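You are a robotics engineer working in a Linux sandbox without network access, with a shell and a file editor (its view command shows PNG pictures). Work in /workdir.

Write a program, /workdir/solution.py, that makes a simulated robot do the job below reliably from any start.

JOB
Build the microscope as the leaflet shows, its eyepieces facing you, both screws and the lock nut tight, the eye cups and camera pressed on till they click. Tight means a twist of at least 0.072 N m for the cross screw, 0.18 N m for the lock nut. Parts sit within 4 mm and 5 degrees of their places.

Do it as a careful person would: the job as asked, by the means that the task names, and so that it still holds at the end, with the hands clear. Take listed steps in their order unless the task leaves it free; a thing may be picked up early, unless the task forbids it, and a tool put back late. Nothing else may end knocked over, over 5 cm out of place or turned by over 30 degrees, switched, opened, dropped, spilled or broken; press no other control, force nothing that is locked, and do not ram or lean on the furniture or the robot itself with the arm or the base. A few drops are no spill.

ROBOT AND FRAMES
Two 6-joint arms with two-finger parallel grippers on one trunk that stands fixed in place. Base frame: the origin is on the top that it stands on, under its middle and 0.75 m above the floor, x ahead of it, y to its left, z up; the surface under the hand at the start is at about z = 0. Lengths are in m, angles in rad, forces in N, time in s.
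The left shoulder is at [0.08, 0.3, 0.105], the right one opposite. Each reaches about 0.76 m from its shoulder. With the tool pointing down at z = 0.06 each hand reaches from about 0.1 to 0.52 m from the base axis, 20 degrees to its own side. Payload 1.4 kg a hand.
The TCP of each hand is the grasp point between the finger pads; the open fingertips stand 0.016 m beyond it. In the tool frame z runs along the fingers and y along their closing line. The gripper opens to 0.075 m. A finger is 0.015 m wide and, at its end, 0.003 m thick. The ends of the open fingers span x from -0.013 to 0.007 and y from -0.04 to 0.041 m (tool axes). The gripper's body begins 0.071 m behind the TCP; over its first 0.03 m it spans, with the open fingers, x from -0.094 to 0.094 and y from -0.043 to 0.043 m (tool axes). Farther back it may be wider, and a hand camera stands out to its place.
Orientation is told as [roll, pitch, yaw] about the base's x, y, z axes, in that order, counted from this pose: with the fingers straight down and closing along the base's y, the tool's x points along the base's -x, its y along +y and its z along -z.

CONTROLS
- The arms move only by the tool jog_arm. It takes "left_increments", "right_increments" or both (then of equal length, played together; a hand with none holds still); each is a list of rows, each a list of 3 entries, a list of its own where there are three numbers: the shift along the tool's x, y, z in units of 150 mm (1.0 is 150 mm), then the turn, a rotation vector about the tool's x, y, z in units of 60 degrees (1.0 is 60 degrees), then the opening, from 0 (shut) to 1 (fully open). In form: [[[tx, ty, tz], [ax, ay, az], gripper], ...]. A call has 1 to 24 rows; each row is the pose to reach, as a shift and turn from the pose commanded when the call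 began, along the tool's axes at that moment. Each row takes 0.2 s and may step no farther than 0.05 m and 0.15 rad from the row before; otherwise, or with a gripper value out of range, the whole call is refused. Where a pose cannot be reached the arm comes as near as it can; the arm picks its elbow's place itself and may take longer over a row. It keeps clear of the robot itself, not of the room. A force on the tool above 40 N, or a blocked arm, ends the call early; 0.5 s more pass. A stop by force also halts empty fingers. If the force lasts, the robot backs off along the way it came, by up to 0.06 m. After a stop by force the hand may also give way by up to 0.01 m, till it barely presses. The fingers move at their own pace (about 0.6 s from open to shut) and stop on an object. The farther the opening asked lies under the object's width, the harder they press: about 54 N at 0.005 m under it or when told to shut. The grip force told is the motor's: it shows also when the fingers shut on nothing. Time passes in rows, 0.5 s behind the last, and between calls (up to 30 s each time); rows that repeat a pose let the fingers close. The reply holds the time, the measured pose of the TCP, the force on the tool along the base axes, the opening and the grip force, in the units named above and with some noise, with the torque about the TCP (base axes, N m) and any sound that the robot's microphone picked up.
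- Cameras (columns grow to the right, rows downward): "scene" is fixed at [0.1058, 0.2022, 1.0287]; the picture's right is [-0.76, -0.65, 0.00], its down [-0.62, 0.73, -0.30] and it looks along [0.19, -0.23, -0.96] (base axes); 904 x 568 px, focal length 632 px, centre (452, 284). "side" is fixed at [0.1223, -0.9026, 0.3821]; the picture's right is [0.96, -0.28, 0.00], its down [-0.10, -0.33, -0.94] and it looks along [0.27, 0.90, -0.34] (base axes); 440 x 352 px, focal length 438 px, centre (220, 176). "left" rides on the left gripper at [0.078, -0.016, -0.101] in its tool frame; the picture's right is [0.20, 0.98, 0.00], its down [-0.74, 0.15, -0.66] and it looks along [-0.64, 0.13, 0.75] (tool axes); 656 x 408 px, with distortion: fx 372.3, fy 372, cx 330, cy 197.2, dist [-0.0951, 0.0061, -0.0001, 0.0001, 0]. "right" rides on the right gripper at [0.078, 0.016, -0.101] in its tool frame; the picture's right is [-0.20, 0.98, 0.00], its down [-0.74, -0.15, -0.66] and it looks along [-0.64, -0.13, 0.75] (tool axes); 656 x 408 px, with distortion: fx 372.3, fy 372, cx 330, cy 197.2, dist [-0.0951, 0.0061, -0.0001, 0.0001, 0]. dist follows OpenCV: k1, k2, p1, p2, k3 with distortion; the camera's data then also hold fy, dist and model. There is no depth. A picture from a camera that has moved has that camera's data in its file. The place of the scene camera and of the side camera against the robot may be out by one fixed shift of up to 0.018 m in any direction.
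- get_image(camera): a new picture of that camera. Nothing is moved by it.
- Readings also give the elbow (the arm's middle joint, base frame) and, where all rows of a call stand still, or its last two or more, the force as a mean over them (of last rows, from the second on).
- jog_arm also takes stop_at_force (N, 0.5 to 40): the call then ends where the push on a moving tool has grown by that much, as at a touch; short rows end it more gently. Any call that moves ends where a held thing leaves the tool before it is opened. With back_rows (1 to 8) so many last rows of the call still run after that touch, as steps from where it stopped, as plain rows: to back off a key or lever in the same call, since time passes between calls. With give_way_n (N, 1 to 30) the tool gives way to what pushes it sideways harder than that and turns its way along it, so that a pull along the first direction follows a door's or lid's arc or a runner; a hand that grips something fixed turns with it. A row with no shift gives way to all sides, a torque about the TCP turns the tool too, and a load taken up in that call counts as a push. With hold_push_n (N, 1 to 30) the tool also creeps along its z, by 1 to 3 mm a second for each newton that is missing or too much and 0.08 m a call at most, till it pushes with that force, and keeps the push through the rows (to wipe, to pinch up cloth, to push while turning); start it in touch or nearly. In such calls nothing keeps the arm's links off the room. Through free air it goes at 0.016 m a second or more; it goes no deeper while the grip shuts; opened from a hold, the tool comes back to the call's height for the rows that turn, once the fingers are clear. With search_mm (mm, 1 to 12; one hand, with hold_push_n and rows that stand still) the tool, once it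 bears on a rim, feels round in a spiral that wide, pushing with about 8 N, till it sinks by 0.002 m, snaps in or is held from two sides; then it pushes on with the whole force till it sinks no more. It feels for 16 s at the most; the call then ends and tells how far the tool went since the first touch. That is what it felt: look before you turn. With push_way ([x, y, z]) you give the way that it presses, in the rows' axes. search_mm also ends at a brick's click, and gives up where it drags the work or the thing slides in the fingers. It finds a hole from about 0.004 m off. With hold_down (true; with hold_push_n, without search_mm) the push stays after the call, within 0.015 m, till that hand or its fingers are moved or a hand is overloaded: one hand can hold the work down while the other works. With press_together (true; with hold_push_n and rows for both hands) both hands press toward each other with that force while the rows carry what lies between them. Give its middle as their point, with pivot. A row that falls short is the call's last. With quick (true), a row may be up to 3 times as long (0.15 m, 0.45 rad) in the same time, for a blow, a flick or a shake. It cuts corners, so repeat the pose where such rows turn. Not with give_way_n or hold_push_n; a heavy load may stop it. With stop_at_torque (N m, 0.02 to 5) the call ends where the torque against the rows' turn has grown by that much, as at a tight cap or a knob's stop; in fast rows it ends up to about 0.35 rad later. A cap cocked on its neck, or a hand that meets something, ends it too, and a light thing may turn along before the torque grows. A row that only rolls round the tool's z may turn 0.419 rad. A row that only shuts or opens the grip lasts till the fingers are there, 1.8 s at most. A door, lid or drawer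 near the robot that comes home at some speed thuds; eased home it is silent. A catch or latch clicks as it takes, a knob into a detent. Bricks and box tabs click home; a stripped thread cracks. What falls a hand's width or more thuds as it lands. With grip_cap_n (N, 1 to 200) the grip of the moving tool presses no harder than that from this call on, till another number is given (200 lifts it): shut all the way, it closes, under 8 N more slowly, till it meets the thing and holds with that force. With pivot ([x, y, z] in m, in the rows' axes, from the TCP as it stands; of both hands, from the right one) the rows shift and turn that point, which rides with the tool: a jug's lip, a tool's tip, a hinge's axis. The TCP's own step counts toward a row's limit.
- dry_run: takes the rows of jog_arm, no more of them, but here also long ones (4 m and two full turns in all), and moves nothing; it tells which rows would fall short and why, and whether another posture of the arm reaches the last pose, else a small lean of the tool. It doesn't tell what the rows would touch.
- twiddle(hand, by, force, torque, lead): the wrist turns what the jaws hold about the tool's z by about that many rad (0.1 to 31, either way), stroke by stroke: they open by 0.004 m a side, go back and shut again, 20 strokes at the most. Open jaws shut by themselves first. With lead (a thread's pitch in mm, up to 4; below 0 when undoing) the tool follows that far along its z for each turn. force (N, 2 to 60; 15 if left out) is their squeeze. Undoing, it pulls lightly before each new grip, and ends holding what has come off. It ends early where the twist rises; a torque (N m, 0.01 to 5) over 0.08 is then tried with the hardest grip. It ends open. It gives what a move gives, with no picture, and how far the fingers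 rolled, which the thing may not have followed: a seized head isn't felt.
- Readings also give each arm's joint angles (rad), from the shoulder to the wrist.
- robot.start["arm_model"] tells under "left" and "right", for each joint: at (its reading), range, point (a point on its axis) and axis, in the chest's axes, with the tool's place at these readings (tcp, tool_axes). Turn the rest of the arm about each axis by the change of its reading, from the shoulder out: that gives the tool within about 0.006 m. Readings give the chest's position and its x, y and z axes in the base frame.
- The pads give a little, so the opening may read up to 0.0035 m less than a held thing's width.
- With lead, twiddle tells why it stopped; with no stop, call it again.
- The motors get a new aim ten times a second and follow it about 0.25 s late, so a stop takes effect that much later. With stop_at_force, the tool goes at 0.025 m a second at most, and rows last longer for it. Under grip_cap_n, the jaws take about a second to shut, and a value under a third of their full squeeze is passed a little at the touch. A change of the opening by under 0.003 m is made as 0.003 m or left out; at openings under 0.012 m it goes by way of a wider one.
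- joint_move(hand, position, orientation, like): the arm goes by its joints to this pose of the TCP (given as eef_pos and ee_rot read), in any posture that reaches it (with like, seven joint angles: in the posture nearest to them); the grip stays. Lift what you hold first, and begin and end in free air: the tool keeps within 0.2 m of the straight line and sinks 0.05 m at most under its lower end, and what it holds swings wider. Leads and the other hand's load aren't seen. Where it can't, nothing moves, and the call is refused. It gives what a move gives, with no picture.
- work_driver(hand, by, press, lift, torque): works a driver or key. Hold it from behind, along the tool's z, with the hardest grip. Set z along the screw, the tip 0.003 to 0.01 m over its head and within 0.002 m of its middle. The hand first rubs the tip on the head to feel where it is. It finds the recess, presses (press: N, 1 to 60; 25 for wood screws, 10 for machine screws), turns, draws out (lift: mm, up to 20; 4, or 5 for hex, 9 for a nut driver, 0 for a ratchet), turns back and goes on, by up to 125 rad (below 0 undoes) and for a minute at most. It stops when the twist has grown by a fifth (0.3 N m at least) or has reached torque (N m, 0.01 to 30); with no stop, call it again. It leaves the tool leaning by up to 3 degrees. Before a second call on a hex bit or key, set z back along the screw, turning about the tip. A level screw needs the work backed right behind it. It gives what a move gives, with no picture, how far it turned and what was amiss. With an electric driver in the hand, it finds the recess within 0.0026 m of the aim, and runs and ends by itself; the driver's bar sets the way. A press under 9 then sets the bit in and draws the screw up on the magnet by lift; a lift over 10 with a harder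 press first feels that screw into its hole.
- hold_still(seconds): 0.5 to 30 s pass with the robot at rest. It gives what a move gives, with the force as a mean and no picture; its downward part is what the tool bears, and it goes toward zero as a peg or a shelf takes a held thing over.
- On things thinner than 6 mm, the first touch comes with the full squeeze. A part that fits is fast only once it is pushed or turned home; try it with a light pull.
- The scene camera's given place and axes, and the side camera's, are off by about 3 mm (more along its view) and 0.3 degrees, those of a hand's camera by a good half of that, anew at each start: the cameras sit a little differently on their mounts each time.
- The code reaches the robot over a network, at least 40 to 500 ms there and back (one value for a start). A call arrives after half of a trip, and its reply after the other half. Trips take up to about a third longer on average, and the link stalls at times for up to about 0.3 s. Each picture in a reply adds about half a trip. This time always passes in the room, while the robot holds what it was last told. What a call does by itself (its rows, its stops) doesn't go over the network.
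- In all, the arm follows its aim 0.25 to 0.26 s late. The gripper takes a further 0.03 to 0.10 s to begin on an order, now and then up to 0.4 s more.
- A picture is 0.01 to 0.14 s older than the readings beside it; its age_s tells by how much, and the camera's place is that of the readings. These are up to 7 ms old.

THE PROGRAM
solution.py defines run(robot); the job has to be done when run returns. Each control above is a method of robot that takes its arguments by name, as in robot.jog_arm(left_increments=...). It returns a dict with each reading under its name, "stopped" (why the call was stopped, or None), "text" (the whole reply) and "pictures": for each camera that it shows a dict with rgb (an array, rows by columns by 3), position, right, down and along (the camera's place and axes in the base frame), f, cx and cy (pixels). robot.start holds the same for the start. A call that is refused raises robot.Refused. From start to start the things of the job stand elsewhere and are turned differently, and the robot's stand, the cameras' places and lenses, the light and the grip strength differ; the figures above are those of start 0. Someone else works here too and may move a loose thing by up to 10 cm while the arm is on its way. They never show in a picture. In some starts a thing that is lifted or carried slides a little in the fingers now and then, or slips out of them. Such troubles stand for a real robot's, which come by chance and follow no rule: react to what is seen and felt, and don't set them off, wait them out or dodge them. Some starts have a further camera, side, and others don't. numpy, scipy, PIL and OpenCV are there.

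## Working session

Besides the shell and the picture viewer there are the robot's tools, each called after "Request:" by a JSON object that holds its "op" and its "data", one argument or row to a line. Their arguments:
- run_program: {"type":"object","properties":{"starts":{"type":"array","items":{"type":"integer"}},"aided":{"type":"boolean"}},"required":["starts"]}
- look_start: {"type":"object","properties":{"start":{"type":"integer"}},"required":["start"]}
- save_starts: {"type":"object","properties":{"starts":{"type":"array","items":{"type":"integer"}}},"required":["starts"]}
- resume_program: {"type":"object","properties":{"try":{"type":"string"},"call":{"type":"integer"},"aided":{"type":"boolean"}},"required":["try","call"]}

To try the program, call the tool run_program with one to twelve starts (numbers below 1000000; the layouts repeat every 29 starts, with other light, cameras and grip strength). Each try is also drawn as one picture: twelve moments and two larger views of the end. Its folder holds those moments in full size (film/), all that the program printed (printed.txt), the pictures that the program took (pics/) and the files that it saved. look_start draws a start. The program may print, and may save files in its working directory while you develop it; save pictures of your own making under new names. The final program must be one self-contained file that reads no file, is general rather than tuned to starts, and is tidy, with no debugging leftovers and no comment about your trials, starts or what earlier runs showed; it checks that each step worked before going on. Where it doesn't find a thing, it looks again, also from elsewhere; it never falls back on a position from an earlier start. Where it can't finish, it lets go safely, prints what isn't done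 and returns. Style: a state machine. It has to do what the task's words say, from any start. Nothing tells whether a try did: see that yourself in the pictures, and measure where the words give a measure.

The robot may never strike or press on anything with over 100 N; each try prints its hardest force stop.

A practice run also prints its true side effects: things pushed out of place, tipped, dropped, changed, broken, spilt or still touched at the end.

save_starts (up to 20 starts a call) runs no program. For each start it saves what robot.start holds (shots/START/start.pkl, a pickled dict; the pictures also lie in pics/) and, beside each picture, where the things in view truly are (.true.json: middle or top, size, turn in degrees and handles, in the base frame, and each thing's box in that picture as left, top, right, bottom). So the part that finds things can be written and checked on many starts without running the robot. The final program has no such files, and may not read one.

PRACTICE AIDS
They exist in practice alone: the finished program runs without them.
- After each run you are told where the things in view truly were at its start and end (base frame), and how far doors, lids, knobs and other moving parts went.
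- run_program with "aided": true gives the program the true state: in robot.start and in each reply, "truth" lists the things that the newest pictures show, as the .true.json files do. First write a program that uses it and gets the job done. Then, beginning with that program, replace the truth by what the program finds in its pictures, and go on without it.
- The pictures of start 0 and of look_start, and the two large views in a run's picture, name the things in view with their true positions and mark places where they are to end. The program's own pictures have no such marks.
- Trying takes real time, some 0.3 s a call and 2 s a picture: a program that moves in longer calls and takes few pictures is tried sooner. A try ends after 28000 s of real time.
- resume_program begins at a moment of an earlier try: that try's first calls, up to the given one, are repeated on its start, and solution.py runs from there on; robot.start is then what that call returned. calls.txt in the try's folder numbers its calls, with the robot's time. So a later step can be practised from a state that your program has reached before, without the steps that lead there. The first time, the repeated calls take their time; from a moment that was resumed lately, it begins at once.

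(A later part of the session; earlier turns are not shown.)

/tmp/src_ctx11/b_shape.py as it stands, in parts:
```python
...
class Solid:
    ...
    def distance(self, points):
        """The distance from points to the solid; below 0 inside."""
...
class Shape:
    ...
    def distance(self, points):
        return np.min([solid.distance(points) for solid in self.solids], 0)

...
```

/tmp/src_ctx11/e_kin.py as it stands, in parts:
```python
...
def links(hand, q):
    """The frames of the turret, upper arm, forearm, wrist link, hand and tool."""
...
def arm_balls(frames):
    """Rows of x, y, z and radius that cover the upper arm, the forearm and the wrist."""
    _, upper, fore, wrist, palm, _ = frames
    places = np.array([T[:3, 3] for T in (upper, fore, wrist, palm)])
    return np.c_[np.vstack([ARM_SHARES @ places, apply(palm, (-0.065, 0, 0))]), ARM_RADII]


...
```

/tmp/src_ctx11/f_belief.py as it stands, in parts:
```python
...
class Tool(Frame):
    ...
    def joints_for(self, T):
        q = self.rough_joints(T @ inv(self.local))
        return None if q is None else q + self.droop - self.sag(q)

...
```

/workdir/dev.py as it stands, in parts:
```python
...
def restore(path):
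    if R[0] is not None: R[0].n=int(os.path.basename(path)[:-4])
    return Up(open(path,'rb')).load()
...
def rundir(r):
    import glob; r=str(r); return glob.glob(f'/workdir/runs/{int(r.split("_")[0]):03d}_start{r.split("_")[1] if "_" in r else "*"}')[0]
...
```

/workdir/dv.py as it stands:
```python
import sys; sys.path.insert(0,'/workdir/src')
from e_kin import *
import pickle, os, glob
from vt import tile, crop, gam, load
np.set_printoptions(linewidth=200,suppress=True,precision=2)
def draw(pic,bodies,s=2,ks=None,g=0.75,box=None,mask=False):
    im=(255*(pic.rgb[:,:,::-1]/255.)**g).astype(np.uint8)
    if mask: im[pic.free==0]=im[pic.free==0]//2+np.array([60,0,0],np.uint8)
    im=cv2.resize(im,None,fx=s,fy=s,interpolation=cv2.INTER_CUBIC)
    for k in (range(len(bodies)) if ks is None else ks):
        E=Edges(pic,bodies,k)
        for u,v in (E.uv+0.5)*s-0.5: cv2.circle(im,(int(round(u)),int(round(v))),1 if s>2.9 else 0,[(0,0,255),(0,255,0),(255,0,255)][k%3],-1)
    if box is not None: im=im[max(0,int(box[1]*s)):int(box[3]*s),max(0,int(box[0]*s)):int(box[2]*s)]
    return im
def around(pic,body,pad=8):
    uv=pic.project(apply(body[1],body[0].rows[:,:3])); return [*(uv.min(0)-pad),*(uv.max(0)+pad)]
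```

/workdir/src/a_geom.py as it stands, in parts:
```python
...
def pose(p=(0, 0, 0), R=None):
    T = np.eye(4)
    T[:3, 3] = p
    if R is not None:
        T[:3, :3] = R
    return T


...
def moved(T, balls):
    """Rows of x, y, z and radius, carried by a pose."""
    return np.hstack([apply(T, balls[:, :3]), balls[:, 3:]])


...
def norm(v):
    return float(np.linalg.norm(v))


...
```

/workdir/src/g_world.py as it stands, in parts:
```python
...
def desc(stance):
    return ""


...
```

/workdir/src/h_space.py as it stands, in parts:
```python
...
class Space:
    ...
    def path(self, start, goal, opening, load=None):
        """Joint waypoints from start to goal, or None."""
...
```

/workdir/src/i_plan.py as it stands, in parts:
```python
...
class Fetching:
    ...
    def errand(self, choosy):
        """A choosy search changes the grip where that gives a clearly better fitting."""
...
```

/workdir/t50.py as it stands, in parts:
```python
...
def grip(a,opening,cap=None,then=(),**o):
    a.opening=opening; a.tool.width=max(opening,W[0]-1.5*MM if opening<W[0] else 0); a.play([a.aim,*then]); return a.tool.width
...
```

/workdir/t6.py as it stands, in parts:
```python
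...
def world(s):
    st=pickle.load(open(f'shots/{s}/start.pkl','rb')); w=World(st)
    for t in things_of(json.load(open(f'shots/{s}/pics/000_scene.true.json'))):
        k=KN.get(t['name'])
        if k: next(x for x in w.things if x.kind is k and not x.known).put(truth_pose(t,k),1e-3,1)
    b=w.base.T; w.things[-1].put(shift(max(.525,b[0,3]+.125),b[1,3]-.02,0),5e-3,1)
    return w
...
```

Request:
{"op": "run_program", "data": {
  "starts": [34,14,51,10,12,48,45,29],
  "aided": true
}}

```text
start 34: the program ran to its end; ended at 438 s after 224 calls; force stops 0; side effects: none; picture: runs/065_start34/film.png
truly, at the start (base frame, m): microscope base middle [0.399, -0.387, 0.015], turned -99.0 degrees; stage disc middle [0.128, -0.097, 0.004], turned 169.0 degrees; stage clip middle [0.144, -0.347, 0.009], turned -34.0 degrees; stage clip middle [0.134, -0.258, 0.009], turned 33.0 degrees; upright column middle [0.485, -0.096, 0.089], turned -107.0 degrees; long spacer middle [0.598, 0.021, 0.035], turned -110.0 degrees; ring lamp middle [0.392, -0.19, 0.01], turned 180.0 degrees; short spacer middle [0.567, -0.116, 0.01], turned -110.0 degrees; focus arm middle [0.297, -0.099, 0.025], turned 178.0 degrees; zoom barrel middle [0.238, -0.331, 0.051], turned -64.0 degrees; binocular head middle [0.536, -0.677, 0.031], turned -113.0 degrees; eyepiece middle [0.25, -0.254, 0.022], turned -78.0 degrees; eyepiece middle [0.293, -0.549, 0.022], turned 89.0 degrees; camera tube middle [0.248, -0.604, 0.021], turned 75.0 degrees; cross screw middle [0.482, -0.579, 0.004], turned 90.0 degrees; cross screw middle [0.29, -0.509, 0.004], turned 4.0 degrees
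truly, at the end (base frame, m): microscope base middle [0.399, -0.387, 0.015], turned -99.0 degrees; stage disc middle [0.37, -0.383, 0.022], turned 69.0 degrees; stage clip middle [0.144, -0.347, 0.009], turned -34.0 degrees; stage clip middle [0.392, -0.352, 0.027], turned -126.0 degrees; upright column middle [0.485, -0.096, 0.089], turned -107.0 degrees; long spacer middle [0.598, 0.021, 0.035], turned -110.0 degrees; ring lamp middle [0.392, -0.19, 0.01], turned 180.0 degrees; short spacer middle [0.567, -0.116, 0.01], turned -110.0 degrees; focus arm middle [0.297, -0.099, 0.025], turned 178.0 degrees; zoom barrel middle [0.186, -0.167, 0.051], turned -4.0 degrees; binocular head middle [0.536, -0.677, 0.031], turned -113.0 degrees; eyepiece middle [0.25, -0.254, 0.022], turned -78.0 degrees; eyepiece middle [0.293, -0.549, 0.022], turned 89.0 degrees; camera tube middle [0.248, -0.604, 0.021], turned 75.0 degrees; cross screw middle [0.482, -0.579, 0.004], turned 90.0 degrees; cross screw middle [0.29, -0.509, 0.004], turned 4.0 degrees
Stopped because there is no way to get at the right clip.
Not done: the right clip, the column, the left screw, the right screw, the long spacer, the ring lamp, the short spacer, the focus arm, the lock nut, the zoom barrel, the binocular head, the left eyepiece, the right eyepiece, the left eye cup, the right eye cup, the camera tube, the camera.

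start 14: the program ran to its end; ended at 739 s after 436 calls; force stops 3, the hardest at 62 N; side effects: none; picture: runs/065_start14/film.png
truly, at the start (base frame, m): microscope base middle [0.316, -0.081, 0.015], turned -89.0 degrees; stage disc middle [0.082, 0.15, 0.004], turned -56.0 degrees; stage clip middle [0.122, -0.151, 0.009], turned 87.0 degrees; stage clip middle [0.132, -0.353, 0.009], turned -29.0 degrees; upright column middle [0.431, 0.103, 0.089], turned 73.0 degrees; long spacer middle [0.416, 0.205, 0.035], turned 126.0 degrees; ring lamp middle [0.316, 0.102, 0.01], turned 180.0 degrees; short spacer middle [0.345, 0.257, 0.01], turned 152.0 degrees; focus arm middle [0.206, 0.202, 0.025], turned 14.0 degrees; zoom barrel middle [0.427, -0.225, 0.051], turned -107.0 degrees; binocular head middle [0.505, -0.373, 0.031], turned 28.0 degrees; eyepiece middle [0.182, -0.085, 0.022], turned 2.0 degrees; eyepiece middle [0.388, -0.345, 0.022], turned -117.0 degrees; camera tube middle [0.247, -0.315, 0.021], turned 122.0 degrees; cross screw middle [0.242, 0.03, 0.004], turned 166.0 degrees; cross screw middle [0.171, 0.033, 0.004], turned -92.0 degrees
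truly, at the end (base frame, m): microscope base middle [0.316, -0.081, 0.015], turned -89.0 degrees; stage disc middle [0.286, -0.081, 0.022], turned 4.0 degrees; stage clip middle [0.303, -0.048, 0.027], turned -116.0 degrees; stage clip middle [0.305, -0.115, 0.027], turned 119.0 degrees; upright column middle [0.427, -0.407, 0.015], turned -4.0 degrees; long spacer middle [0.416, 0.205, 0.035], turned 126.0 degrees; ring lamp middle [0.316, 0.102, 0.01], turned 180.0 degrees; short spacer middle [0.345, 0.257, 0.01], turned 152.0 degrees; focus arm middle [0.206, 0.202, 0.025], turned 14.0 degrees; zoom barrel middle [0.427, -0.225, 0.051], turned -107.0 degrees; binocular head middle [0.505, -0.373, 0.031], turned 28.0 degrees; eyepiece middle [0.182, -0.085, 0.022], turned 2.0 degrees; eyepiece middle [0.388, -0.345, 0.022], turned -117.0 degrees; camera tube middle [0.247, -0.315, 0.021], turned 122.0 degrees; cross screw middle [0.242, 0.03, 0.004], turned 166.0 degrees; cross screw middle [0.171, 0.033, 0.004], turned -92.0 degrees
Stopped because there is no place to put the column down.
Not done: the column, the left screw, the right screw, the long spacer, the ring lamp, the short spacer, the focus arm, the lock nut, the zoom barrel, the binocular head, the left eyepiece, the right eyepiece, the left eye cup, the right eye cup, the camera tube, the camera.

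start 51: the program ran to its end; ended at 1494 s after 725 calls; force stops 0; side effects: none; picture: runs/065_start51/film.png
truly, at the start (base frame, m): microscope base middle [0.397, -0.075, 0.015], turned -81.0 degrees; stage disc middle [0.255, 0.086, 0.004], turned -90.0 degrees; stage clip middle [0.102, 0.064, 0.009], turned 78.0 degrees; stage clip middle [0.35, -0.364, 0.009], turned -93.0 degrees; upright column middle [0.478, 0.104, 0.089], turned 98.0 degrees; long spacer middle [0.216, 0.179, 0.035], turned -141.0 degrees; ring lamp middle [0.392, 0.11, 0.01], turned 180.0 degrees; short spacer middle [0.416, 0.275, 0.01], turned 157.0 degrees; focus arm middle [0.305, 0.205, 0.025], turned 180.0 degrees; zoom barrel middle [0.425, -0.238, 0.051], turned 163.0 degrees; binocular head middle [0.578, -0.379, 0.031], turned 105.0 degrees; eyepiece middle [0.236, -0.093, 0.022], turned 127.0 degrees; eyepiece middle [0.414, -0.342, 0.022], turned -120.0 degrees; camera tube middle [0.355, -0.28, 0.021], turned 162.0 degrees; cross screw middle [0.194, -0.379, 0.004], turned 125.0 degrees; cross screw middle [0.35, -0.22, 0.004], turned -101.0 degrees
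truly, at the end (base frame, m): microscope base middle [0.397, -0.075, 0.015], turned -81.0 degrees; stage disc middle [0.368, -0.08, 0.022], turned -36.0 degrees; stage clip middle [0.39, -0.11, 0.027], turned 127.0 degrees; stage clip middle [0.379, -0.044, 0.027], turned -109.0 degrees; upright column middle [0.456, -0.065, 0.107], turned 99.0 degrees; long spacer middle [0.216, 0.179, 0.035], turned -141.0 degrees; ring lamp middle [0.392, 0.11, 0.01], turned 180.0 degrees; short spacer middle [0.416, 0.275, 0.01], turned 157.0 degrees; focus arm middle [0.305, 0.205, 0.025], turned 180.0 degrees; zoom barrel middle [0.327, -0.386, 0.051], turned 132.0 degrees; binocular head middle [0.579, -0.378, 0.031], turned 107.0 degrees; eyepiece middle [0.236, -0.093, 0.022], turned 127.0 degrees; eyepiece middle [0.414, -0.342, 0.022], turned -120.0 degrees; camera tube middle [0.355, -0.28, 0.021], turned 162.0 degrees; cross screw middle [0.196, -0.381, 0.003], turned 166.0 degrees; lock nut middle [0.108, -0.027, 0.009], turned 52.0 degrees
Stopped because there is no place to put the screw down.
Not done: the right screw, the long spacer, the ring lamp, the short spacer, the focus arm, the lock nut, the zoom barrel, the binocular head, the left eyepiece, the right eyepiece, the left eye cup, the right eye cup, the camera tube, the camera.

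start 10: the program ran to its end; ended at 3385 s after 1875 calls; force stops 0; side effects: sp leaflet was pushed out of place; picture: runs/065_start10/film.png
truly, at the start (base frame, m): microscope base middle [0.379, -0.302, 0.015], turned -102.0 degrees; stage disc middle [0.274, -0.125, 0.004], turned -115.0 degrees; stage clip middle [0.258, -0.022, 0.009], turned -4.0 degrees; stage clip middle [0.312, -0.009, 0.009], turned 49.0 degrees; upright column middle [0.492, -0.101, 0.089], turned 89.0 degrees; long spacer middle [0.461, 0.135, 0.035], turned -85.0 degrees; ring lamp middle [0.399, -0.079, 0.01], turned -177.0 degrees; short spacer middle [0.621, -0.029, 0.01], turned -143.0 degrees; focus arm middle [0.146, -0.076, 0.025], turned -171.0 degrees; zoom barrel middle [0.465, -0.477, 0.051], turned 140.0 degrees; binocular head middle [0.551, -0.605, 0.031], turned -117.0 degrees; eyepiece middle [0.23, -0.322, 0.022], turned 8.0 degrees; eyepiece middle [0.388, -0.498, 0.022], turned 157.0 degrees; camera tube middle [0.137, -0.372, 0.021], turned -89.0 degrees; cross screw middle [0.187, -0.369, 0.004], turned -124.0 degrees; cross screw middle [0.335, -0.563, 0.004], turned -13.0 degrees
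truly, at the end (base frame, m): microscope base middle [0.379, -0.302, 0.015], turned -102.0 degrees; stage disc middle [0.35, -0.297, 0.022], turned -144.0 degrees; stage clip middle [0.373, -0.267, 0.027], turned -130.0 degrees; stage clip middle [0.36, -0.332, 0.027], turned 106.0 degrees; upright column middle [0.438, -0.314, 0.107], turned 78.0 degrees; long spacer middle [0.438, -0.314, 0.061], turned -101.0 degrees; ring lamp middle [0.379, -0.302, 0.106], turned -102.0 degrees; short spacer middle [0.438, -0.314, 0.126], turned -102.0 degrees; focus arm middle [0.386, -0.304, 0.161], turned -102.0 degrees; zoom barrel middle [0.35, -0.296, 0.159], turned -145.0 degrees; binocular head middle [0.339, -0.294, 0.231], turned -102.0 degrees; eyepiece middle [0.298, -0.317, 0.253], turned -2.0 degrees; eyepiece middle [0.312, -0.256, 0.253], turned -144.0 degrees; camera tube middle [0.363, -0.299, 0.258], turned -52.0 degrees; lock nut middle [0.438, -0.314, 0.194], turned -104.0 degrees; eye cup middle [0.283, -0.313, 0.268], turned 47.0 degrees
The microscope is built.

start 12: the program ran to its end; ended at 2238 s after 1220 calls; force stops 0; side effects: none; picture: runs/065_start12/film.png
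truly, at the start (base frame, m): microscope base middle [0.345, -0.391, 0.015], turned -99.0 degrees; stage disc middle [0.106, -0.448, 0.004], turned -25.0 degrees; stage clip middle [0.38, -0.553, 0.009], turned -147.0 degrees; stage clip middle [0.128, -0.177, 0.009], turned 116.0 degrees; upright column middle [0.551, -0.082, 0.089], turned 99.0 degrees; long spacer middle [0.574, 0.018, 0.035], turned -173.0 degrees; ring lamp middle [0.401, -0.177, 0.01], turned -173.0 degrees; short spacer middle [0.222, -0.057, 0.01], turned 115.0 degrees; focus arm middle [0.298, -0.099, 0.025], turned 178.0 degrees; zoom barrel middle [0.477, -0.53, 0.051], turned -90.0 degrees; binocular head middle [0.463, -0.642, 0.031], turned -91.0 degrees; eyepiece middle [0.162, -0.523, 0.022], turned 102.0 degrees; eyepiece middle [0.128, -0.645, 0.022], turned 101.0 degrees; camera tube middle [0.199, -0.684, 0.021], turned -73.0 degrees; cross screw middle [0.325, -0.527, 0.004], turned -146.0 degrees; lock nut middle [0.492, -0.171, 0.009], turned 169.0 degrees
truly, at the end (base frame, m): microscope base middle [0.345, -0.391, 0.015], turned -99.0 degrees; stage disc middle [0.315, -0.386, 0.022], turned 40.0 degrees; stage clip middle [0.338, -0.356, 0.027], turned -126.0 degrees; stage clip middle [0.328, -0.422, 0.027], turned 108.0 degrees; upright column middle [0.404, -0.4, 0.107], turned 81.0 degrees; long spacer middle [0.404, -0.4, 0.061], turned -99.0 degrees; ring lamp middle [0.345, -0.391, 0.106], turned -98.0 degrees; short spacer middle [0.404, -0.4, 0.126], turned 81.0 degrees; focus arm middle [0.352, -0.392, 0.161], turned -99.0 degrees; zoom barrel middle [0.316, -0.387, 0.159], turned -86.0 degrees; binocular head middle [0.306, -0.385, 0.231], turned -97.0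 degrees; eyepiece middle [0.275, -0.35, 0.253], turned -167.0 degrees; eyepiece middle [0.267, -0.411, 0.253], turned 126.0 degrees; camera tube middle [0.33, -0.388, 0.258], turned -20.0 degrees; cross screw middle [0.399, -0.431, 0.02], turned -159.0 degrees; cross screw middle [0.409, -0.368, 0.02], turned 57.0 degrees
The microscope is built.

start 48: the program ran to its end; ended at 2710 s after 1429 calls; force stops 0; side effects: none; picture: runs/065_start48/film.png
truly, at the start (base frame, m): microscope base middle [0.379, -0.497, 0.015], turned -88.0 degrees; stage disc middle [0.2, -0.353, 0.004], turned -74.0 degrees; stage clip middle [0.237, -0.453, 0.009], turned -88.0 degrees; stage clip middle [0.279, -0.644, 0.009], turned -20.0 degrees; upright column middle [0.491, -0.337, 0.089], turned -89.0 degrees; long spacer middle [0.595, -0.181, 0.035], turned -44.0 degrees; ring lamp middle [0.4, -0.246, 0.01], turned -175.0 degrees; short spacer middle [0.439, -0.122, 0.01], turned -116.0 degrees; focus arm middle [0.227, -0.128, 0.025], turned 87.0 degrees; zoom barrel middle [0.226, -0.758, 0.051], turned 79.0 degrees; binocular head middle [0.47, -0.733, 0.031], turned -97.0 degrees; eyepiece middle [0.317, -0.713, 0.022], turned 139.0 degrees; eyepiece middle [0.488, -0.619, 0.022], turned -92.0 degrees; camera tube middle [0.562, -0.756, 0.021], turned 148.0 degrees; cross screw middle [0.361, -0.372, 0.004], turned 153.0 degrees; lock nut middle [0.252, -0.237, 0.009], turned -128.0 degrees
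truly, at the end (base frame, m): microscope base middle [0.38, -0.497, 0.015], turned -88.0 degrees; stage disc middle [0.349, -0.498, 0.022], turned -57.0 degrees; stage clip middle [0.366, -0.464, 0.027], turned -116.0 degrees; upright column middle [0.44, -0.496, 0.107], turned 92.0 degrees; long spacer middle [0.44, -0.496, 0.061], turned -88.0 degrees; ring lamp middle [0.38, -0.498, 0.106], turned -88.0 degrees; short spacer middle [0.44, -0.496, 0.126], turned -88.0 degrees; focus arm middle [0.387, -0.497, 0.161], turned -88.0 degrees; zoom barrel middle [0.35, -0.499, 0.159], turned 122.0 degrees; binocular head middle [0.34, -0.499, 0.231], turned -89.0 degrees; eyepiece middle [0.305, -0.531, 0.253], turned 143.0 degrees; eyepiece middle [0.304, -0.469, 0.253], turned -139.0 degrees; camera tube middle [0.365, -0.499, 0.258], turned 149.0 degrees; lock nut middle [0.44, -0.496, 0.194], turned -176.0 degrees; eye cup middle [0.29, -0.531, 0.268], turned 57.0 degrees; eye cup middle [0.289, -0.469, 0.268], turned -147.0 degrees
The microscope is built.

start 45: the program ran to its end; ended at 2465 s after 1323 calls; force stops 0; side effects: mi cup1 on the floor; picture: runs/065_start45/film.png
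truly, at the start (base frame, m): microscope base middle [0.341, -0.09, 0.015], turned -97.0 degrees; stage disc middle [0.2, 0.103, 0.004], turned 178.0 degrees; stage clip middle [0.271, 0.041, 0.009], turned 20.0 degrees; stage clip middle [0.504, -0.025, 0.009], turned 105.0 degrees; upright column middle [0.164, -0.005, 0.089], turned 101.0 degrees; long spacer middle [0.532, 0.234, 0.035], turned -99.0 degrees; ring lamp middle [0.413, 0.108, 0.01], turned -167.0 degrees; short spacer middle [0.544, 0.327, 0.01], turned 94.0 degrees; focus arm middle [0.295, 0.23, 0.025], turned -177.0 degrees; zoom barrel middle [0.477, -0.23, 0.051], turned -90.0 degrees; binocular head middle [0.469, -0.331, 0.031], turned -93.0 degrees; eyepiece middle [0.199, -0.382, 0.022], turned -24.0 degrees; eyepiece middle [0.497, -0.15, 0.022], turned -106.0 degrees; camera tube middle [0.379, -0.374, 0.021], turned -136.0 degrees; cross screw middle [0.118, -0.133, 0.004], turned -41.0 degrees; cross screw middle [0.299, -0.347, 0.004], turned 65.0 degrees
truly, at the end (base frame, m): microscope base middle [0.341, -0.09, 0.015], turned -97.0 degrees; stage disc middle [0.312, -0.086, 0.022], turned -159.0 degrees; stage clip middle [0.333, -0.055, 0.027], turned -124.0 degrees; stage clip middle [0.324, -0.122, 0.027], turned 112.0 degrees; upright column middle [0.401, -0.098, 0.107], turned 83.0 degrees; long spacer middle [0.4, -0.098, 0.061], turned -98.0 degrees; ring lamp middle [0.341, -0.091, 0.106], turned -97.0 degrees; short spacer middle [0.401, -0.098, 0.126], turned 83.0 degrees; focus arm middle [0.348, -0.092, 0.161], turned -97.0 degrees; zoom barrel middle [0.312, -0.087, 0.159], turned -65.0 degrees; binocular head middle [0.301, -0.086, 0.231], turned -96.0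 degrees; eyepiece middle [0.263, -0.114, 0.253], turned -65.0 degrees; eyepiece middle [0.269, -0.052, 0.253], turned -66.0 degrees; camera tube middle [0.379, -0.374, 0.021], turned -136.0 degrees; lock nut middle [0.401, -0.098, 0.194], turned 18.0 degrees; eye cup middle [0.159, -0.063, 0.008], turned 72.0 degrees
Stopped because the right arm finds no free path.
Not done: the heading of the binocular head, the left eye cup, the right eye cup, the camera tube, the camera.

start 29: the program ran to its end; ended at 4811 s after 3005 calls; force stops 1, the hardest at 40 N; side effects: mi eye1 is still touched; picture: runs/065_start29/film.png
truly, at the start (base frame, m): microscope base middle [0.333, -0.063, 0.015], turned -89.0 degrees; stage disc middle [0.175, 0.202, 0.004], turned 153.0 degrees; stage clip middle [0.501, -0.084, 0.009], turned -89.0 degrees; stage clip middle [0.136, 0.104, 0.009], turned 96.0 degrees; upright column middle [0.575, 0.214, 0.089], turned 10.0 degrees; long spacer middle [0.452, 0.286, 0.035], turned -13.0 degrees; ring lamp middle [0.392, 0.11, 0.01], turned 180.0 degrees; short spacer middle [0.544, 0.324, 0.01], turned -137.0 degrees; focus arm middle [0.324, 0.249, 0.025], turned -104.0 degrees; zoom barrel middle [0.485, -0.23, 0.051], turned -99.0 degrees; binocular head middle [0.423, -0.344, 0.031], turned 11.0 degrees; eyepiece middle [0.55, -0.415, 0.022], turned -94.0 degrees; eyepiece middle [0.31, -0.38, 0.022], turned 139.0 degrees; camera tube middle [0.364, -0.206, 0.021], turned -98.0 degrees; lock nut middle [0.273, 0.063, 0.009], turned -175.0 degrees; eye cup middle [0.283, -0.186, 0.008], turned 83.0 degrees
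truly, at the end (base frame, m): microscope base middle [0.346, -0.081, 0.015], turned -101.0 degrees; stage clip middle [0.327, -0.112, 0.027], turned 107.0 degrees; stage clip middle [0.34, -0.046, 0.027], turned -126.0 degrees; upright column middle [0.405, -0.092, 0.107], turned 79.0 degrees; long spacer middle [0.405, -0.092, 0.061], turned -101.0 degrees; ring lamp middle [0.346, -0.081, 0.106], turned -101.0 degrees; short spacer middle [0.405, -0.092, 0.126], turned -101.0 degrees; focus arm middle [0.353, -0.083, 0.161], turned -101.0 degrees; zoom barrel middle [0.317, -0.075, 0.159], turned -78.0 degrees; binocular head middle [0.306, -0.073, 0.231], turned -99.0 degrees; eyepiece middle [0.277, -0.037, 0.253], turned -36.0 degrees; eyepiece middle [0.309, -0.38, 0.039], turned 139.0 degrees; camera tube middle [0.364, -0.206, 0.021], turned -98.0 degrees; lock nut middle [0.405, -0.092, 0.194], turned 85.0 degrees; eye cup middle [0.283, -0.186, 0.008], turned 83.0 degrees; eye cup middle [0.188, -0.375, 0.008], turned 63.0 degrees
```

```bash
cd /workdir; for s in 34 14 51 10 12 48 45 29; do echo "== $s"; grep -E "TROUBLE|heard|Traceback|stopped|would meet" runs/065_start$s/log.txt | cut -c1-130 | awk '{k=$0; sub(/^[0-9]+ +/,"",k); if(k!=p) printf "%s | ", $0; p=k}' | cut -c1-1500; echo; done
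```

```text
== 34
152    ! right hand out of reach, approached as far as the arm can: row 3 (row 3: the arm would meet the robot's body; short by 0. | 153    ! right hand out of reach, approached as far as the arm can: row 1 (row 1: the arm would meet the robot's body; short by 0. | 156 TROUBLE the hand does not come to the stage clip | 156 TROUBLE there is no way to get at the right clip | 186    ! right hand out of reach, approached as far as the arm can: row 3 (row 3: the arm would meet the robot's body; short by 0. | 187    ! right hand out of reach, approached as far as the arm can: row 1 (row 1: the arm would meet the robot's body; short by 0. | 190 TROUBLE the hand does not come to the stage clip | 190 TROUBLE there is no way to get at the right clip | 219    ! right hand out of reach, approached as far as the arm can: row 3 (row 3: the arm would meet the robot's body; short by 0. | 220    ! right hand out of reach, approached as far as the arm can: row 1 (row 1: the arm would meet the robot's body; short by 0. | 223 TROUBLE the hand does not come to the stage clip | 223 TROUBLE there is no way to get at the right clip | 

== 14
70 TROUBLE the stage disc is not home | 145    ! stopped in row 3 (right hand): the force on the tool passed its limit at 55 N (the readings are from after the stop); the | 146    ! stopped in row 1 (right hand): the force on the tool passed its limit at 62 N (the readings are from after the stop); the | 147    ! stopped in row 1 (right hand): the force on the tool passed its limit at 45 N (the readings are from after the stop); the | 149 TROUBLE the hand does not come to the stage clip | 205    ! right hand out of reach, approached as far as the arm can: row 3 (row 3: the arm would meet the robot's body; short by 0. | 207    ! right hand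 out of reach, approached as far as the arm can: row 1 (row 1: the arm would meet the robot's body; short by 0. | 210 TROUBLE the hand does not come to the camera | 381 TROUBLE the column does not go in | 381 TROUBLE there is no place to put the column down | 434    ! stopped in row 5 (right hand): the force on the tool changed by as much as was asked; the commanded pose now lies on the  | 

== 51
212 TROUBLE the screw is not in its place | 384    ! stopped in row 7 (left hand): the torque grew by the amount asked; the commanded pose is now the measured one | 386    ! stopped in row 3 (left hand): the torque grew by the amount asked; the commanded pose is now the measured one | 436 TROUBLE the screw is not in its place | 485 TROUBLE the screw has moved | 495 TROUBLE the screw is not in its place | 681 TROUBLE the right screw does not go in | 687 TROUBLE the screw does not come down on the table | 687 TROUBLE there is no place to put the screw down | 722 TROUBLE the screw does not come down on the table | 722 TROUBLE there is no place to put the screw down | 723    ! stopped in row 6 (right hand): the force on the tool changed by as much as was asked; the commanded pose now lies on the  | 

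== 10
129 TROUBLE the short spacer has moved | 211 TROUBLE the screw is not in its place | 226    ! stopped in row 20 (right hand): the held thing left the tool; the commanded pose is now the measured one | 226 TROUBLE the screw is not in its place | 454    ! stopped in row 3 (right hand): the torque grew by the amount asked; the commanded pose is now the measured one | 455   missed True [1.82 -3.22 -1.91] stopped in row 3 (right hand): the torque grew by the amount asked; the commanded pose is now | 463    ! stopped in row 5 (right hand): the torque grew by the amount asked; the commanded pose is now the measured one | 465    ! stopped in row 4 (right hand): the torque grew by the amount asked; the commanded pose is now the measured one | 482 TROUBLE there is no way to get at the right screw | 771    ! stopped in row 4 (right hand): the torque grew by the amount asked; the commanded pose is now the measured one | 847 TROUBLE the stage clip is not in its place | 1023 TROUBLE the lock nut is not in its place | 1036 TROUBLE the lock nut has moved | 1046 TROUBLE the lock nut is not in its place | 1054 TROUBLE the lock nut has moved | 1059 TROUBLE the lock nut is not in its place | 1188    ! stopped in row 5 (right hand): the torque grew by the amount asked; the commanded pose is now the measured one | 1190    ! stopped in row 4 (right hand): the torque grew by the amount asked; the commanded pose is now the measured one | 1346    ! stopped in row 1 (right hand): the held thing left th

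== 12
138    ! stopped in row 1 (right hand): the held thing left the tool; the commanded pose is now the measured one | 284    ! stopped in row 1 (right hand): the torque grew by the amount asked; the commanded pose is now the measured one | 334    ! stopped in row 8 (right hand): the torque grew by the amount asked; the commanded pose is now the measured one | 336    ! stopped in row 1 (right hand): the torque grew by the amount asked; the commanded pose is now the measured one | 508    ! stopped in row 4 (right hand): the torque grew by the amount asked; the commanded pose is now the measured one | 510    ! stopped in row 3 (right hand): the torque grew by the amount asked; the commanded pose is now the measured one | 538 TROUBLE the long spacer has moved | 834    ! stopped in row 8 (right hand): the torque grew by the amount asked; the commanded pose is now the measured one | 836    ! stopped in row 4 (right hand): the torque grew by the amount asked; the commanded pose is now the measured one | 995 TROUBLE the eye cup is not in its place | 1031    ! heard: snap | 1068    ! stopped in row 1 (right hand): the held thing left the tool; the commanded pose is now the measured one | 1111    ! heard: snap | 1193 TROUBLE the binocular head is not in its place | 1212    ! heard: snap | 

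== 48
340    ! stopped in row 8 (right hand): the torque grew by the amount asked; the commanded pose is now the measured one | 342    ! stopped in row 3 (right hand): the torque grew by the amount asked; the commanded pose is now the measured one | 398 TROUBLE the screw is not in its place | 435 TROUBLE the screw has moved | 692    ! stopped in row 2 (right hand): the torque grew by the amount asked; the commanded pose is now the measured one | 694    ! stopped in row 4 (right hand): the torque grew by the amount asked; the commanded pose is now the measured one | 794    ! stopped in row 5 (right hand): the held thing left the tool; the commanded pose is now the measured one | 794 TROUBLE the ring lamp is not in its place | 1011    ! stopped in row 7 (right hand): the torque grew by the amount asked; the commanded pose is now the measured one | 1013    ! stopped in row 4 (right hand): the torque grew by the amount asked; the commanded pose is now the measured one | 1208    ! heard: snap | 1246    ! stopped in row 1 (right hand): the held thing left the tool; the commanded pose is now the measured one | 1278    ! heard: snap | 

== 45
340    ! stopped in row 7 (left hand): the torque grew by the amount asked; the commanded pose is now the measured one | 342    ! stopped in row 4 (left hand): the torque grew by the amount asked; the commanded pose is now the measured one | 456    ! stopped in row 11 (right hand): the torque grew by the amount asked; the commanded pose is now the measured one | 516    ! stopped in row 10 (right hand): the torque grew by the amount asked; the commanded pose is now the measured one | 518    ! stopped in row 4 (right hand): the torque grew by the amount asked; the commanded pose is now the measured one | 892    ! stopped in row 6 (right hand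): the torque grew by the amount asked; the commanded pose is now the measured one | 894    ! stopped in row 3 (right hand): the torque grew by the amount asked; the commanded pose is now the measured one | 1080 TROUBLE the right eyepiece has slid in the fingers | 1205 TROUBLE the eye cup is not in its place | 1215    ! heard: thud | 1222 TROUBLE the binocular head is not in its place | 1288 TROUBLE the right arm does not reach | 1288 TROUBLE there is no place to put the eye cup down | 1316 TROUBLE the left arm finds no free path | 1316 TROUBLE the right arm finds no free path | 1320    ! heard: thud, thud | 1321    ! heard: thud | 

== 29
217 TROUBLE the right arm does not reach | 390    ! stopped in row 12 (left hand): the torque grew by the amount asked; the commanded pose is now the measured one | 408    ! stopped in row 4 (left hand): the torque grew by the amount asked; the commanded pose is now the measured one | 434    ! left hand out of reach, approached as far as the arm can: row 3 (row 3: the arm would meet the other arm; short by 0.001  | 436    ! left hand out of reach, approached as far as the arm can: row 1 (row 1: the arm would meet the other arm; short by 0.014  | 437    ! left hand out of reach, approached as far as the arm can: row 1 (row 1: the arm would meet the other arm; short by 0.0 m  | 439    ! left hand out of reach, approached as far as the arm can: row 1 (row 1: the arm would meet the other arm; short by 0.036  | 440    ! left hand out of reach, approached as far as the arm can: row 2 (row 2: the arm would meet the other arm; short by 0.01 m | 441    ! left hand out of reach, approached as far as the arm can: row 1 (row 1: the arm would meet the other arm; short by 0.015  | 449    ! left hand out of reach, approached as far as the arm can: row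 5 (row 5: the arm would meet the other arm; short by 0.002  | 450    ! left hand out of reach, approached as far as the arm can: row 2 (row 2: the arm would meet the other arm; short by 0.002  | 451    ! left hand out of reach, approached as far as the arm can: row 2 (row 2: the arm would meet the other arm; short by 0.005  | 452    ! left han
```

```bash
cd /workdir; cat > tr.sh <<'EOF'
#!/bin/sh
# tr.sh RUN [starts]: troubles only
r=$(printf %03d $1); shift
for d in $( [ $# -gt 0 ] && for s in "$@"; do echo runs/${r}_start$s; done || ls -d runs/${r}_start* ); do printf "== %s: " ${d#*start}
grep -E "TROUBLE|thud|Traceback|passed its limit|would meet|blocked" $d/log.txt | sed -E 's/ +! stopped.*passed its limit at ([0-9]+).*/ FORCE\1/; s/ +! .*would meet the (robot|other).*/ MEET-\1/; s/ +! .*heard:/ /; s/TROUBLE (the )?//; s/is not in its place/LOST/' | awk '{k=$0; sub(/^[0-9]+ +/,"",k); if(k!=p) printf "%s | ", $0; p=k}' | cut -c1-${W:-900}; echo; done
EOF
chmod +x tr.sh; W=2500 ./tr.sh 65 10 29; cat lg.sh; ./lg.sh 65 260 34 140 160
```

```text
== 10: 129 short spacer has moved | 211 screw LOST | 482 there is no way to get at the right screw | 847 stage clip LOST | 1023 lock nut LOST | 1036 lock nut has moved | 1046 lock nut LOST | 1054 lock nut has moved | 1059 lock nut LOST | 1607 camera tube does not go in | 1853 camera LOST | 

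== 29: 217 right arm does not reach | 434 MEET-other | 462 left arm does not reach | 520 MEET-other | 990 left screw does not get tight | 1034 MEET-other | 1805 left screw does not get tight | 1838 FORCE40 | 1839   missed False [2.7 1.37 -0.667] stopped in row 6 (left hand): the force on the tool passed its limit at 40 N (the readings are from after the stop); the commanded pose is now the measured one | 1875 MEET-other | 2148 left screw does not get tight | 

#!/bin/sh
# lg.sh RUN [width] [start] [from call] [to call]: the log without look lines, strokes thinned
grep -v -e '  look' -e '   patch' -e '   review' -e 'next=take' -e 'next=set_down' -e 'next=fit' -e next=check -e next=accept -e next=recover -e '   leaflet' -e nudged -e '   T ' -e ' probe' -e 'held up' /workdir/runs/$(printf %03d $1)_start${3:-*}/log.txt | awk -v f=${4:-0} -v t=${5:-99999} '(($1+0>=f && $1+0<=t) || $1+0==0) && (!/  stroke/ || n++%15==0)' | sed 's/; the commanded pose is now the measured one//; s/== checkpoint/==/' | cut -c1-${2:-200}
140 load zoom barrel [0.4 0.0 -0.8|-0.0 0.2 -0.0]
141 put zoom barrel [2.5 0.1 0.2|0.2 -0.3 -0.3]
145 == right clip next=plan t=263 cpu=37
145 == right clip next=fetch t=263 cpu=37
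145 errand right clip stage clip False r c1.1 l39 w12 h146^ z21 r c1.0 l39 w12 h60^ z21 [0.232 -0.333]
152    ! right hand out of reach, approached as far as the arm can: row 3 (row 3: the arm would meet the robot's body; short by 0.005 m and 0.0 rad)
153    ! right hand out of reach, approached as far as the arm can: row 1 (row 1: the arm would meet the robot's body; short by 0.005 m and 0.0 rad)
154    ! right hand out of reach, approached as far as the arm can: row 1 (row 1: the arm would meet the robot's body; short by 0.006 m and 0.0 rad)
156 TROUBLE the hand does not come to the stage clip
156 == right clip next=plan t=280 cpu=41
156 == right clip next=fetch t=280 cpu=41
156 TROUBLE there is no way to get at the right clip
```

```bash
cd /workdir; sed -n '150,154p' runs/065_start34/calls.txt | cut -c1-300; cat > t67.py <<'EOF'
from dev import *
def selfgaps(hand,q):
    F=links(hand,q); arm=arm_balls(F); h=moved(F[5],PALM[hand][-7:]); H=moved(F[5],OPEN_HAND[hand])
    own=(np.linalg.norm(h[:,None,:3]-arm[:8,:3],axis=2)-h[:,3:]-arm[:8,3]+0.01); z=FOOT_ZONE.distance(H[:,:3]-ROOT['right']*(1,1,0))-H[:,3]
    return 'q',np.round(q,2),'own %.0f'%(own.min()*1e3),[int(k) for k in np.unravel_index(own.argmin(),own.shape)],'zone %.0f'%(z.min()*1e3),(OPEN_HAND[hand][z.argmin()]*1e3).round(),(H[z.argmin(),:3]*1e3).round()
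if __name__=='__main__':
  for r,n in (('65_34',145),('65_14',199)):
    import glob
    ns=sorted(int(os.path.basename(f)[:-4]) for f in glob.glob(rundir(r)+'/ck/*.pkl')); n=max(k for k in ns if k<=n+3)
    J=restore(f'{rundir(r)}/ck/{n}.pkl'); s=J.errand.pick; t=J.world.tools['right']
    print(r,n,desc(s))
    for b in (0,.005,.014,.03): print(b,*selfgaps('right',t.joints_for(pose(s.way*b)@s.T@s.grip.T)))
EOF
python3 t67.py; ./lg.sh 65 200 14 60 212
```

```text
150 274.8 s get_image
151 275.7 s jog_arm
152 276.9 s jog_arm
153 277.6 s jog_arm
154 278.4 s jog_arm
65_34 145 r c1.1 l39 w12 h146^ z21
0 q [-0.56  0.3   2.32  1.21 -0.02 -0.03] own -8 [2, 0] zone 3 [  7. -40.  16.   0.] [  96. -376.   10.]
0.005 q [-0.56  0.3   2.3   1.23 -0.02 -0.03] own -5 [2, 0] zone 6 [  7. -40.  16.   0.] [  99. -377.   14.]
0.014 q [-0.56  0.29  2.27  1.27 -0.02 -0.03] own 0 [2, 1] zone 11 [  7. -40.  16.   0.] [ 104. -381.   20.]
0.03 q [-0.56  0.29  2.2   1.33 -0.02 -0.03] own 3 [2, 1] zone 20 [  7. -40.  16.   0.] [ 113. -386.   32.]
65_14 202 r c1.6 l10 w40 h-84^ z49
0 q [ 1.55 -0.19  2.34  1.19 -0.03 -0.09] own -12 [2, 0] zone 4 [ 7. 40. 16.  0.] [  31. -195.   39.]
0.005 q [ 1.55 -0.19  2.32  1.22 -0.03 -0.09] own -9 [2, 0] zone 5 [ 7. 40. 16.  0.] [  31. -194.   44.]
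0.014 q [ 1.55 -0.2   2.29  1.25 -0.03 -0.09] own -3 [1, 0] zone 6 [ 7. 40. 16.  0.] [  31. -193.   53.]
0.03 q [ 1.55 -0.21  2.23  1.32 -0.03 -0.09] own -1 [2, 1] zone 14 [ 7. 40. 16.  0.] [  31. -191.   69.]
60 hover [-2.9 0.2 5.0|0.2 4.3 -0.1] [0.2 0.1 0.2|0.2 0.2 0.5] [2.2 2.5 -0.4]
62 dipped [0.6 0.1 2.7|0.1 4.3 -0.1] [-3.3 -2.9 0.1]
66 result 0.8449 148 [0.6 -1.4 2.3|2.4 0.2 0.0] [0.2 0.2 0.4|0.7 0.7 0.1]
68   sought stage disc 0.2182 0.6676 [-0.0 -0.3 -1.6|-1.1 0.7 -0.0]
68 result 0.6419 132.7 [2.1 -4.0 2.2|2.6 2.0 0.0] [0.3 0.3 0.4|0.4 0.4 0.1]
70 result 0.8088 142.2 [0.6 -1.7 2.5|-1.4 -0.4 0.0] [0.3 0.3 0.4|0.5 0.4 0.2]
70 TROUBLE the stage disc is not home
70 == stage disc next=plan t=134 cpu=23
70 == stage disc next=fetch t=134 cpu=23
70 errand stage disc stage disc True r c0.8 l0 w60 h-162 z18 r c1.1 l0 w60 h53 z18 b0.5 [0.294 -0.0762]
77 grip stage disc 0.0583 [-0.0 0.3 0.8|0.1 0.1 -0.1]
80 load stage disc 0.9093 [-2.1 -0.2 2.1|0.5 -0.7 0.0]
100 hover [-2.2 -0.2 6.0|-0.4 4.0 -0.1] [0.2 0.3 0.2|0.2 0.3 0.5] [0.7 1.2 -0.2]
102 dipped [-0.6 0.0 1.6|-0.5 3.5 0.1] [-3.5 -2.8 0.9]
106 result 0.786 140 [0.7 -1.1 2.1|0.5 1.5 0.0] [0.2 0.3 0.5|0.7 0.7 0.1]
108 result 0.7721 105.5 [0.8 -1.1 1.6|0.2 1.6 0.0] [0.2 0.2 0.3|0.4 0.5 0.1]
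108 == left clip next=plan t=174 cpu=25
108 == left clip next=fetch t=174 cpu=25
108 errand left clip stage clip True r c0.8 l0 w12 h-61 z26 r c1.6 l0 w12 h54 z26 b0.7 [0.317 -0.029]
115 grip stage clip 0.0108 [0.5 1.1 0.6|0.1 -0.1 -0.0]
119 load stage clip 0.7805 [-0.9 0.0 -0.1|0.1 0.1 -0.1]
129 hover [-0.0 0.2 13.4|0.1 0.0 -0.1] [0.1 0.2 0.3|0.4 0.4 0.3] [1.9 1.2 0.2]
131 seen [0.3 -0.2 -5.8|0.3 0.4 -0.2] [0.5 -0.2 0.9] 7.75
133 seen [0.1 -0.6 -11.2|0.2 0.5 -0.4] [-0.3 -0.1 0.7] 2.5
138 result 0.8644 96.67 [0.1 -0.5 -0.3|-0.2 -0.0 -0.2] [0.3 0.5 0.8|1.0 1.0 0.7]
138 == right clip next=plan t=213 cpu=30
138 == right clip next=fetch t=213 cpu=30
138 errand right clip stage clip False r c0.8 l33 w12 h152^ z25 r c0.7 l33 w12 h-150^ z25 [0.223 -0.417]
145    ! stopped in row 3 (right hand): the force on the tool passed its limit at 55 N (the readings are from after the stop)
146    ! stopped in row 1 (right hand): the force on the tool passed its limit at 62 N (the readings are from after the stop)
147    ! stopped in row 1 (right hand): the force on the tool passed its limit at 45 N (the readings are from after the stop)
149 TROUBLE the hand does not come to the stage clip
149 == right clip next=plan t=236 cpu=34
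149 == right clip next=fetch t=236 cpu=34
149 errand right clip stage clip False r c1.9 l27 w12 h131^ z25 r c1.6 l27 w12 h-170^ z25 [0.188 -0.407]
160 grip stage clip 0.0101 [-0.0 2.7 -0.4|-0.8 -0.2 1.6]
164   sought stage clip 0.3341 0.5077 [0.0 0.0 0.0|0.0 0.0 0.0]
164 load stage clip [0.1 -0.0 0.3|0.0 0.2 -0.1]
165 put stage clip [0.2 -0.1 0.3|0.0 -0.0 -0.5]
169 == right clip next=plan t=264 cpu=38
169 == right clip next=fetch t=264 cpu=38
169 errand right clip stage clip True r c0.6 l10 w12 h-149^ z20 r c1.3 l10 w12 h-60^ z20 b0.7 [0.321 -0.121]
176 grip stage clip 0.0108 [0.5 -0.4 1.0|-0.3 0.3 -0.3]
180 load stage clip 0.5769 [-0.5 0.1 -0.8|0.0 -0.1 0.1]
193 hover [-0.2 -0.0 13.7|-0.2 0.5 -0.3] [0.2 0.2 0.4|0.4 0.3 0.3] [-1.4 -3 -1.3]
195 seen [-0.2 -0.1 -5.7|-0.5 0.5 -0.3] [-1 0.1 2.4] 7.75
197 seen [0.1 0.0 -10.9|-0.2 0.3 -0.1] [1.1 1.4 4] 2.5
202 result 0.8603 83.4 [-0.5 0.0 0.9|0.4 0.9 0.5] [0.4 0.3 0.9|0.9 0.6 0.5]
202 == column next=plan t=301 cpu=41
202 == column next=stage t=301 cpu=41
202 errand staging camera ('camera', 'r c1.6 l10 w40 h-84^ z49', 'r c0.4 l10 w40 h-120^ z49', array([ 0.1 , -0.11]))
205    ! right hand out of reach, approached as far as the arm can: row 3 (row 3: the arm would meet the robot's body; short by 0.005 m and 0.0 rad)
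207    ! right hand out of reach, approached as far as the arm can: row 1 (row 1: the arm would meet the robot's body; short by 0.006 m and 0.0 rad)
208    ! right hand out of reach, approached as far as the arm can: row 1 (row 1: the arm would meet the robot's body; short by 0.005 m and 0.0 rad)
210 TROUBLE the hand does not come to the camera
210 == column next=plan t=312 cpu=43
210 == column next=stage t=312 cpu=43
210 errand staging camera None
210 == column next=fetch t=312 cpu=45
210 errand column column False l c0.7 l57 w24 h-16 z82 l c0.8 l57 w24 h30 z82 [0.54 0.215]
```

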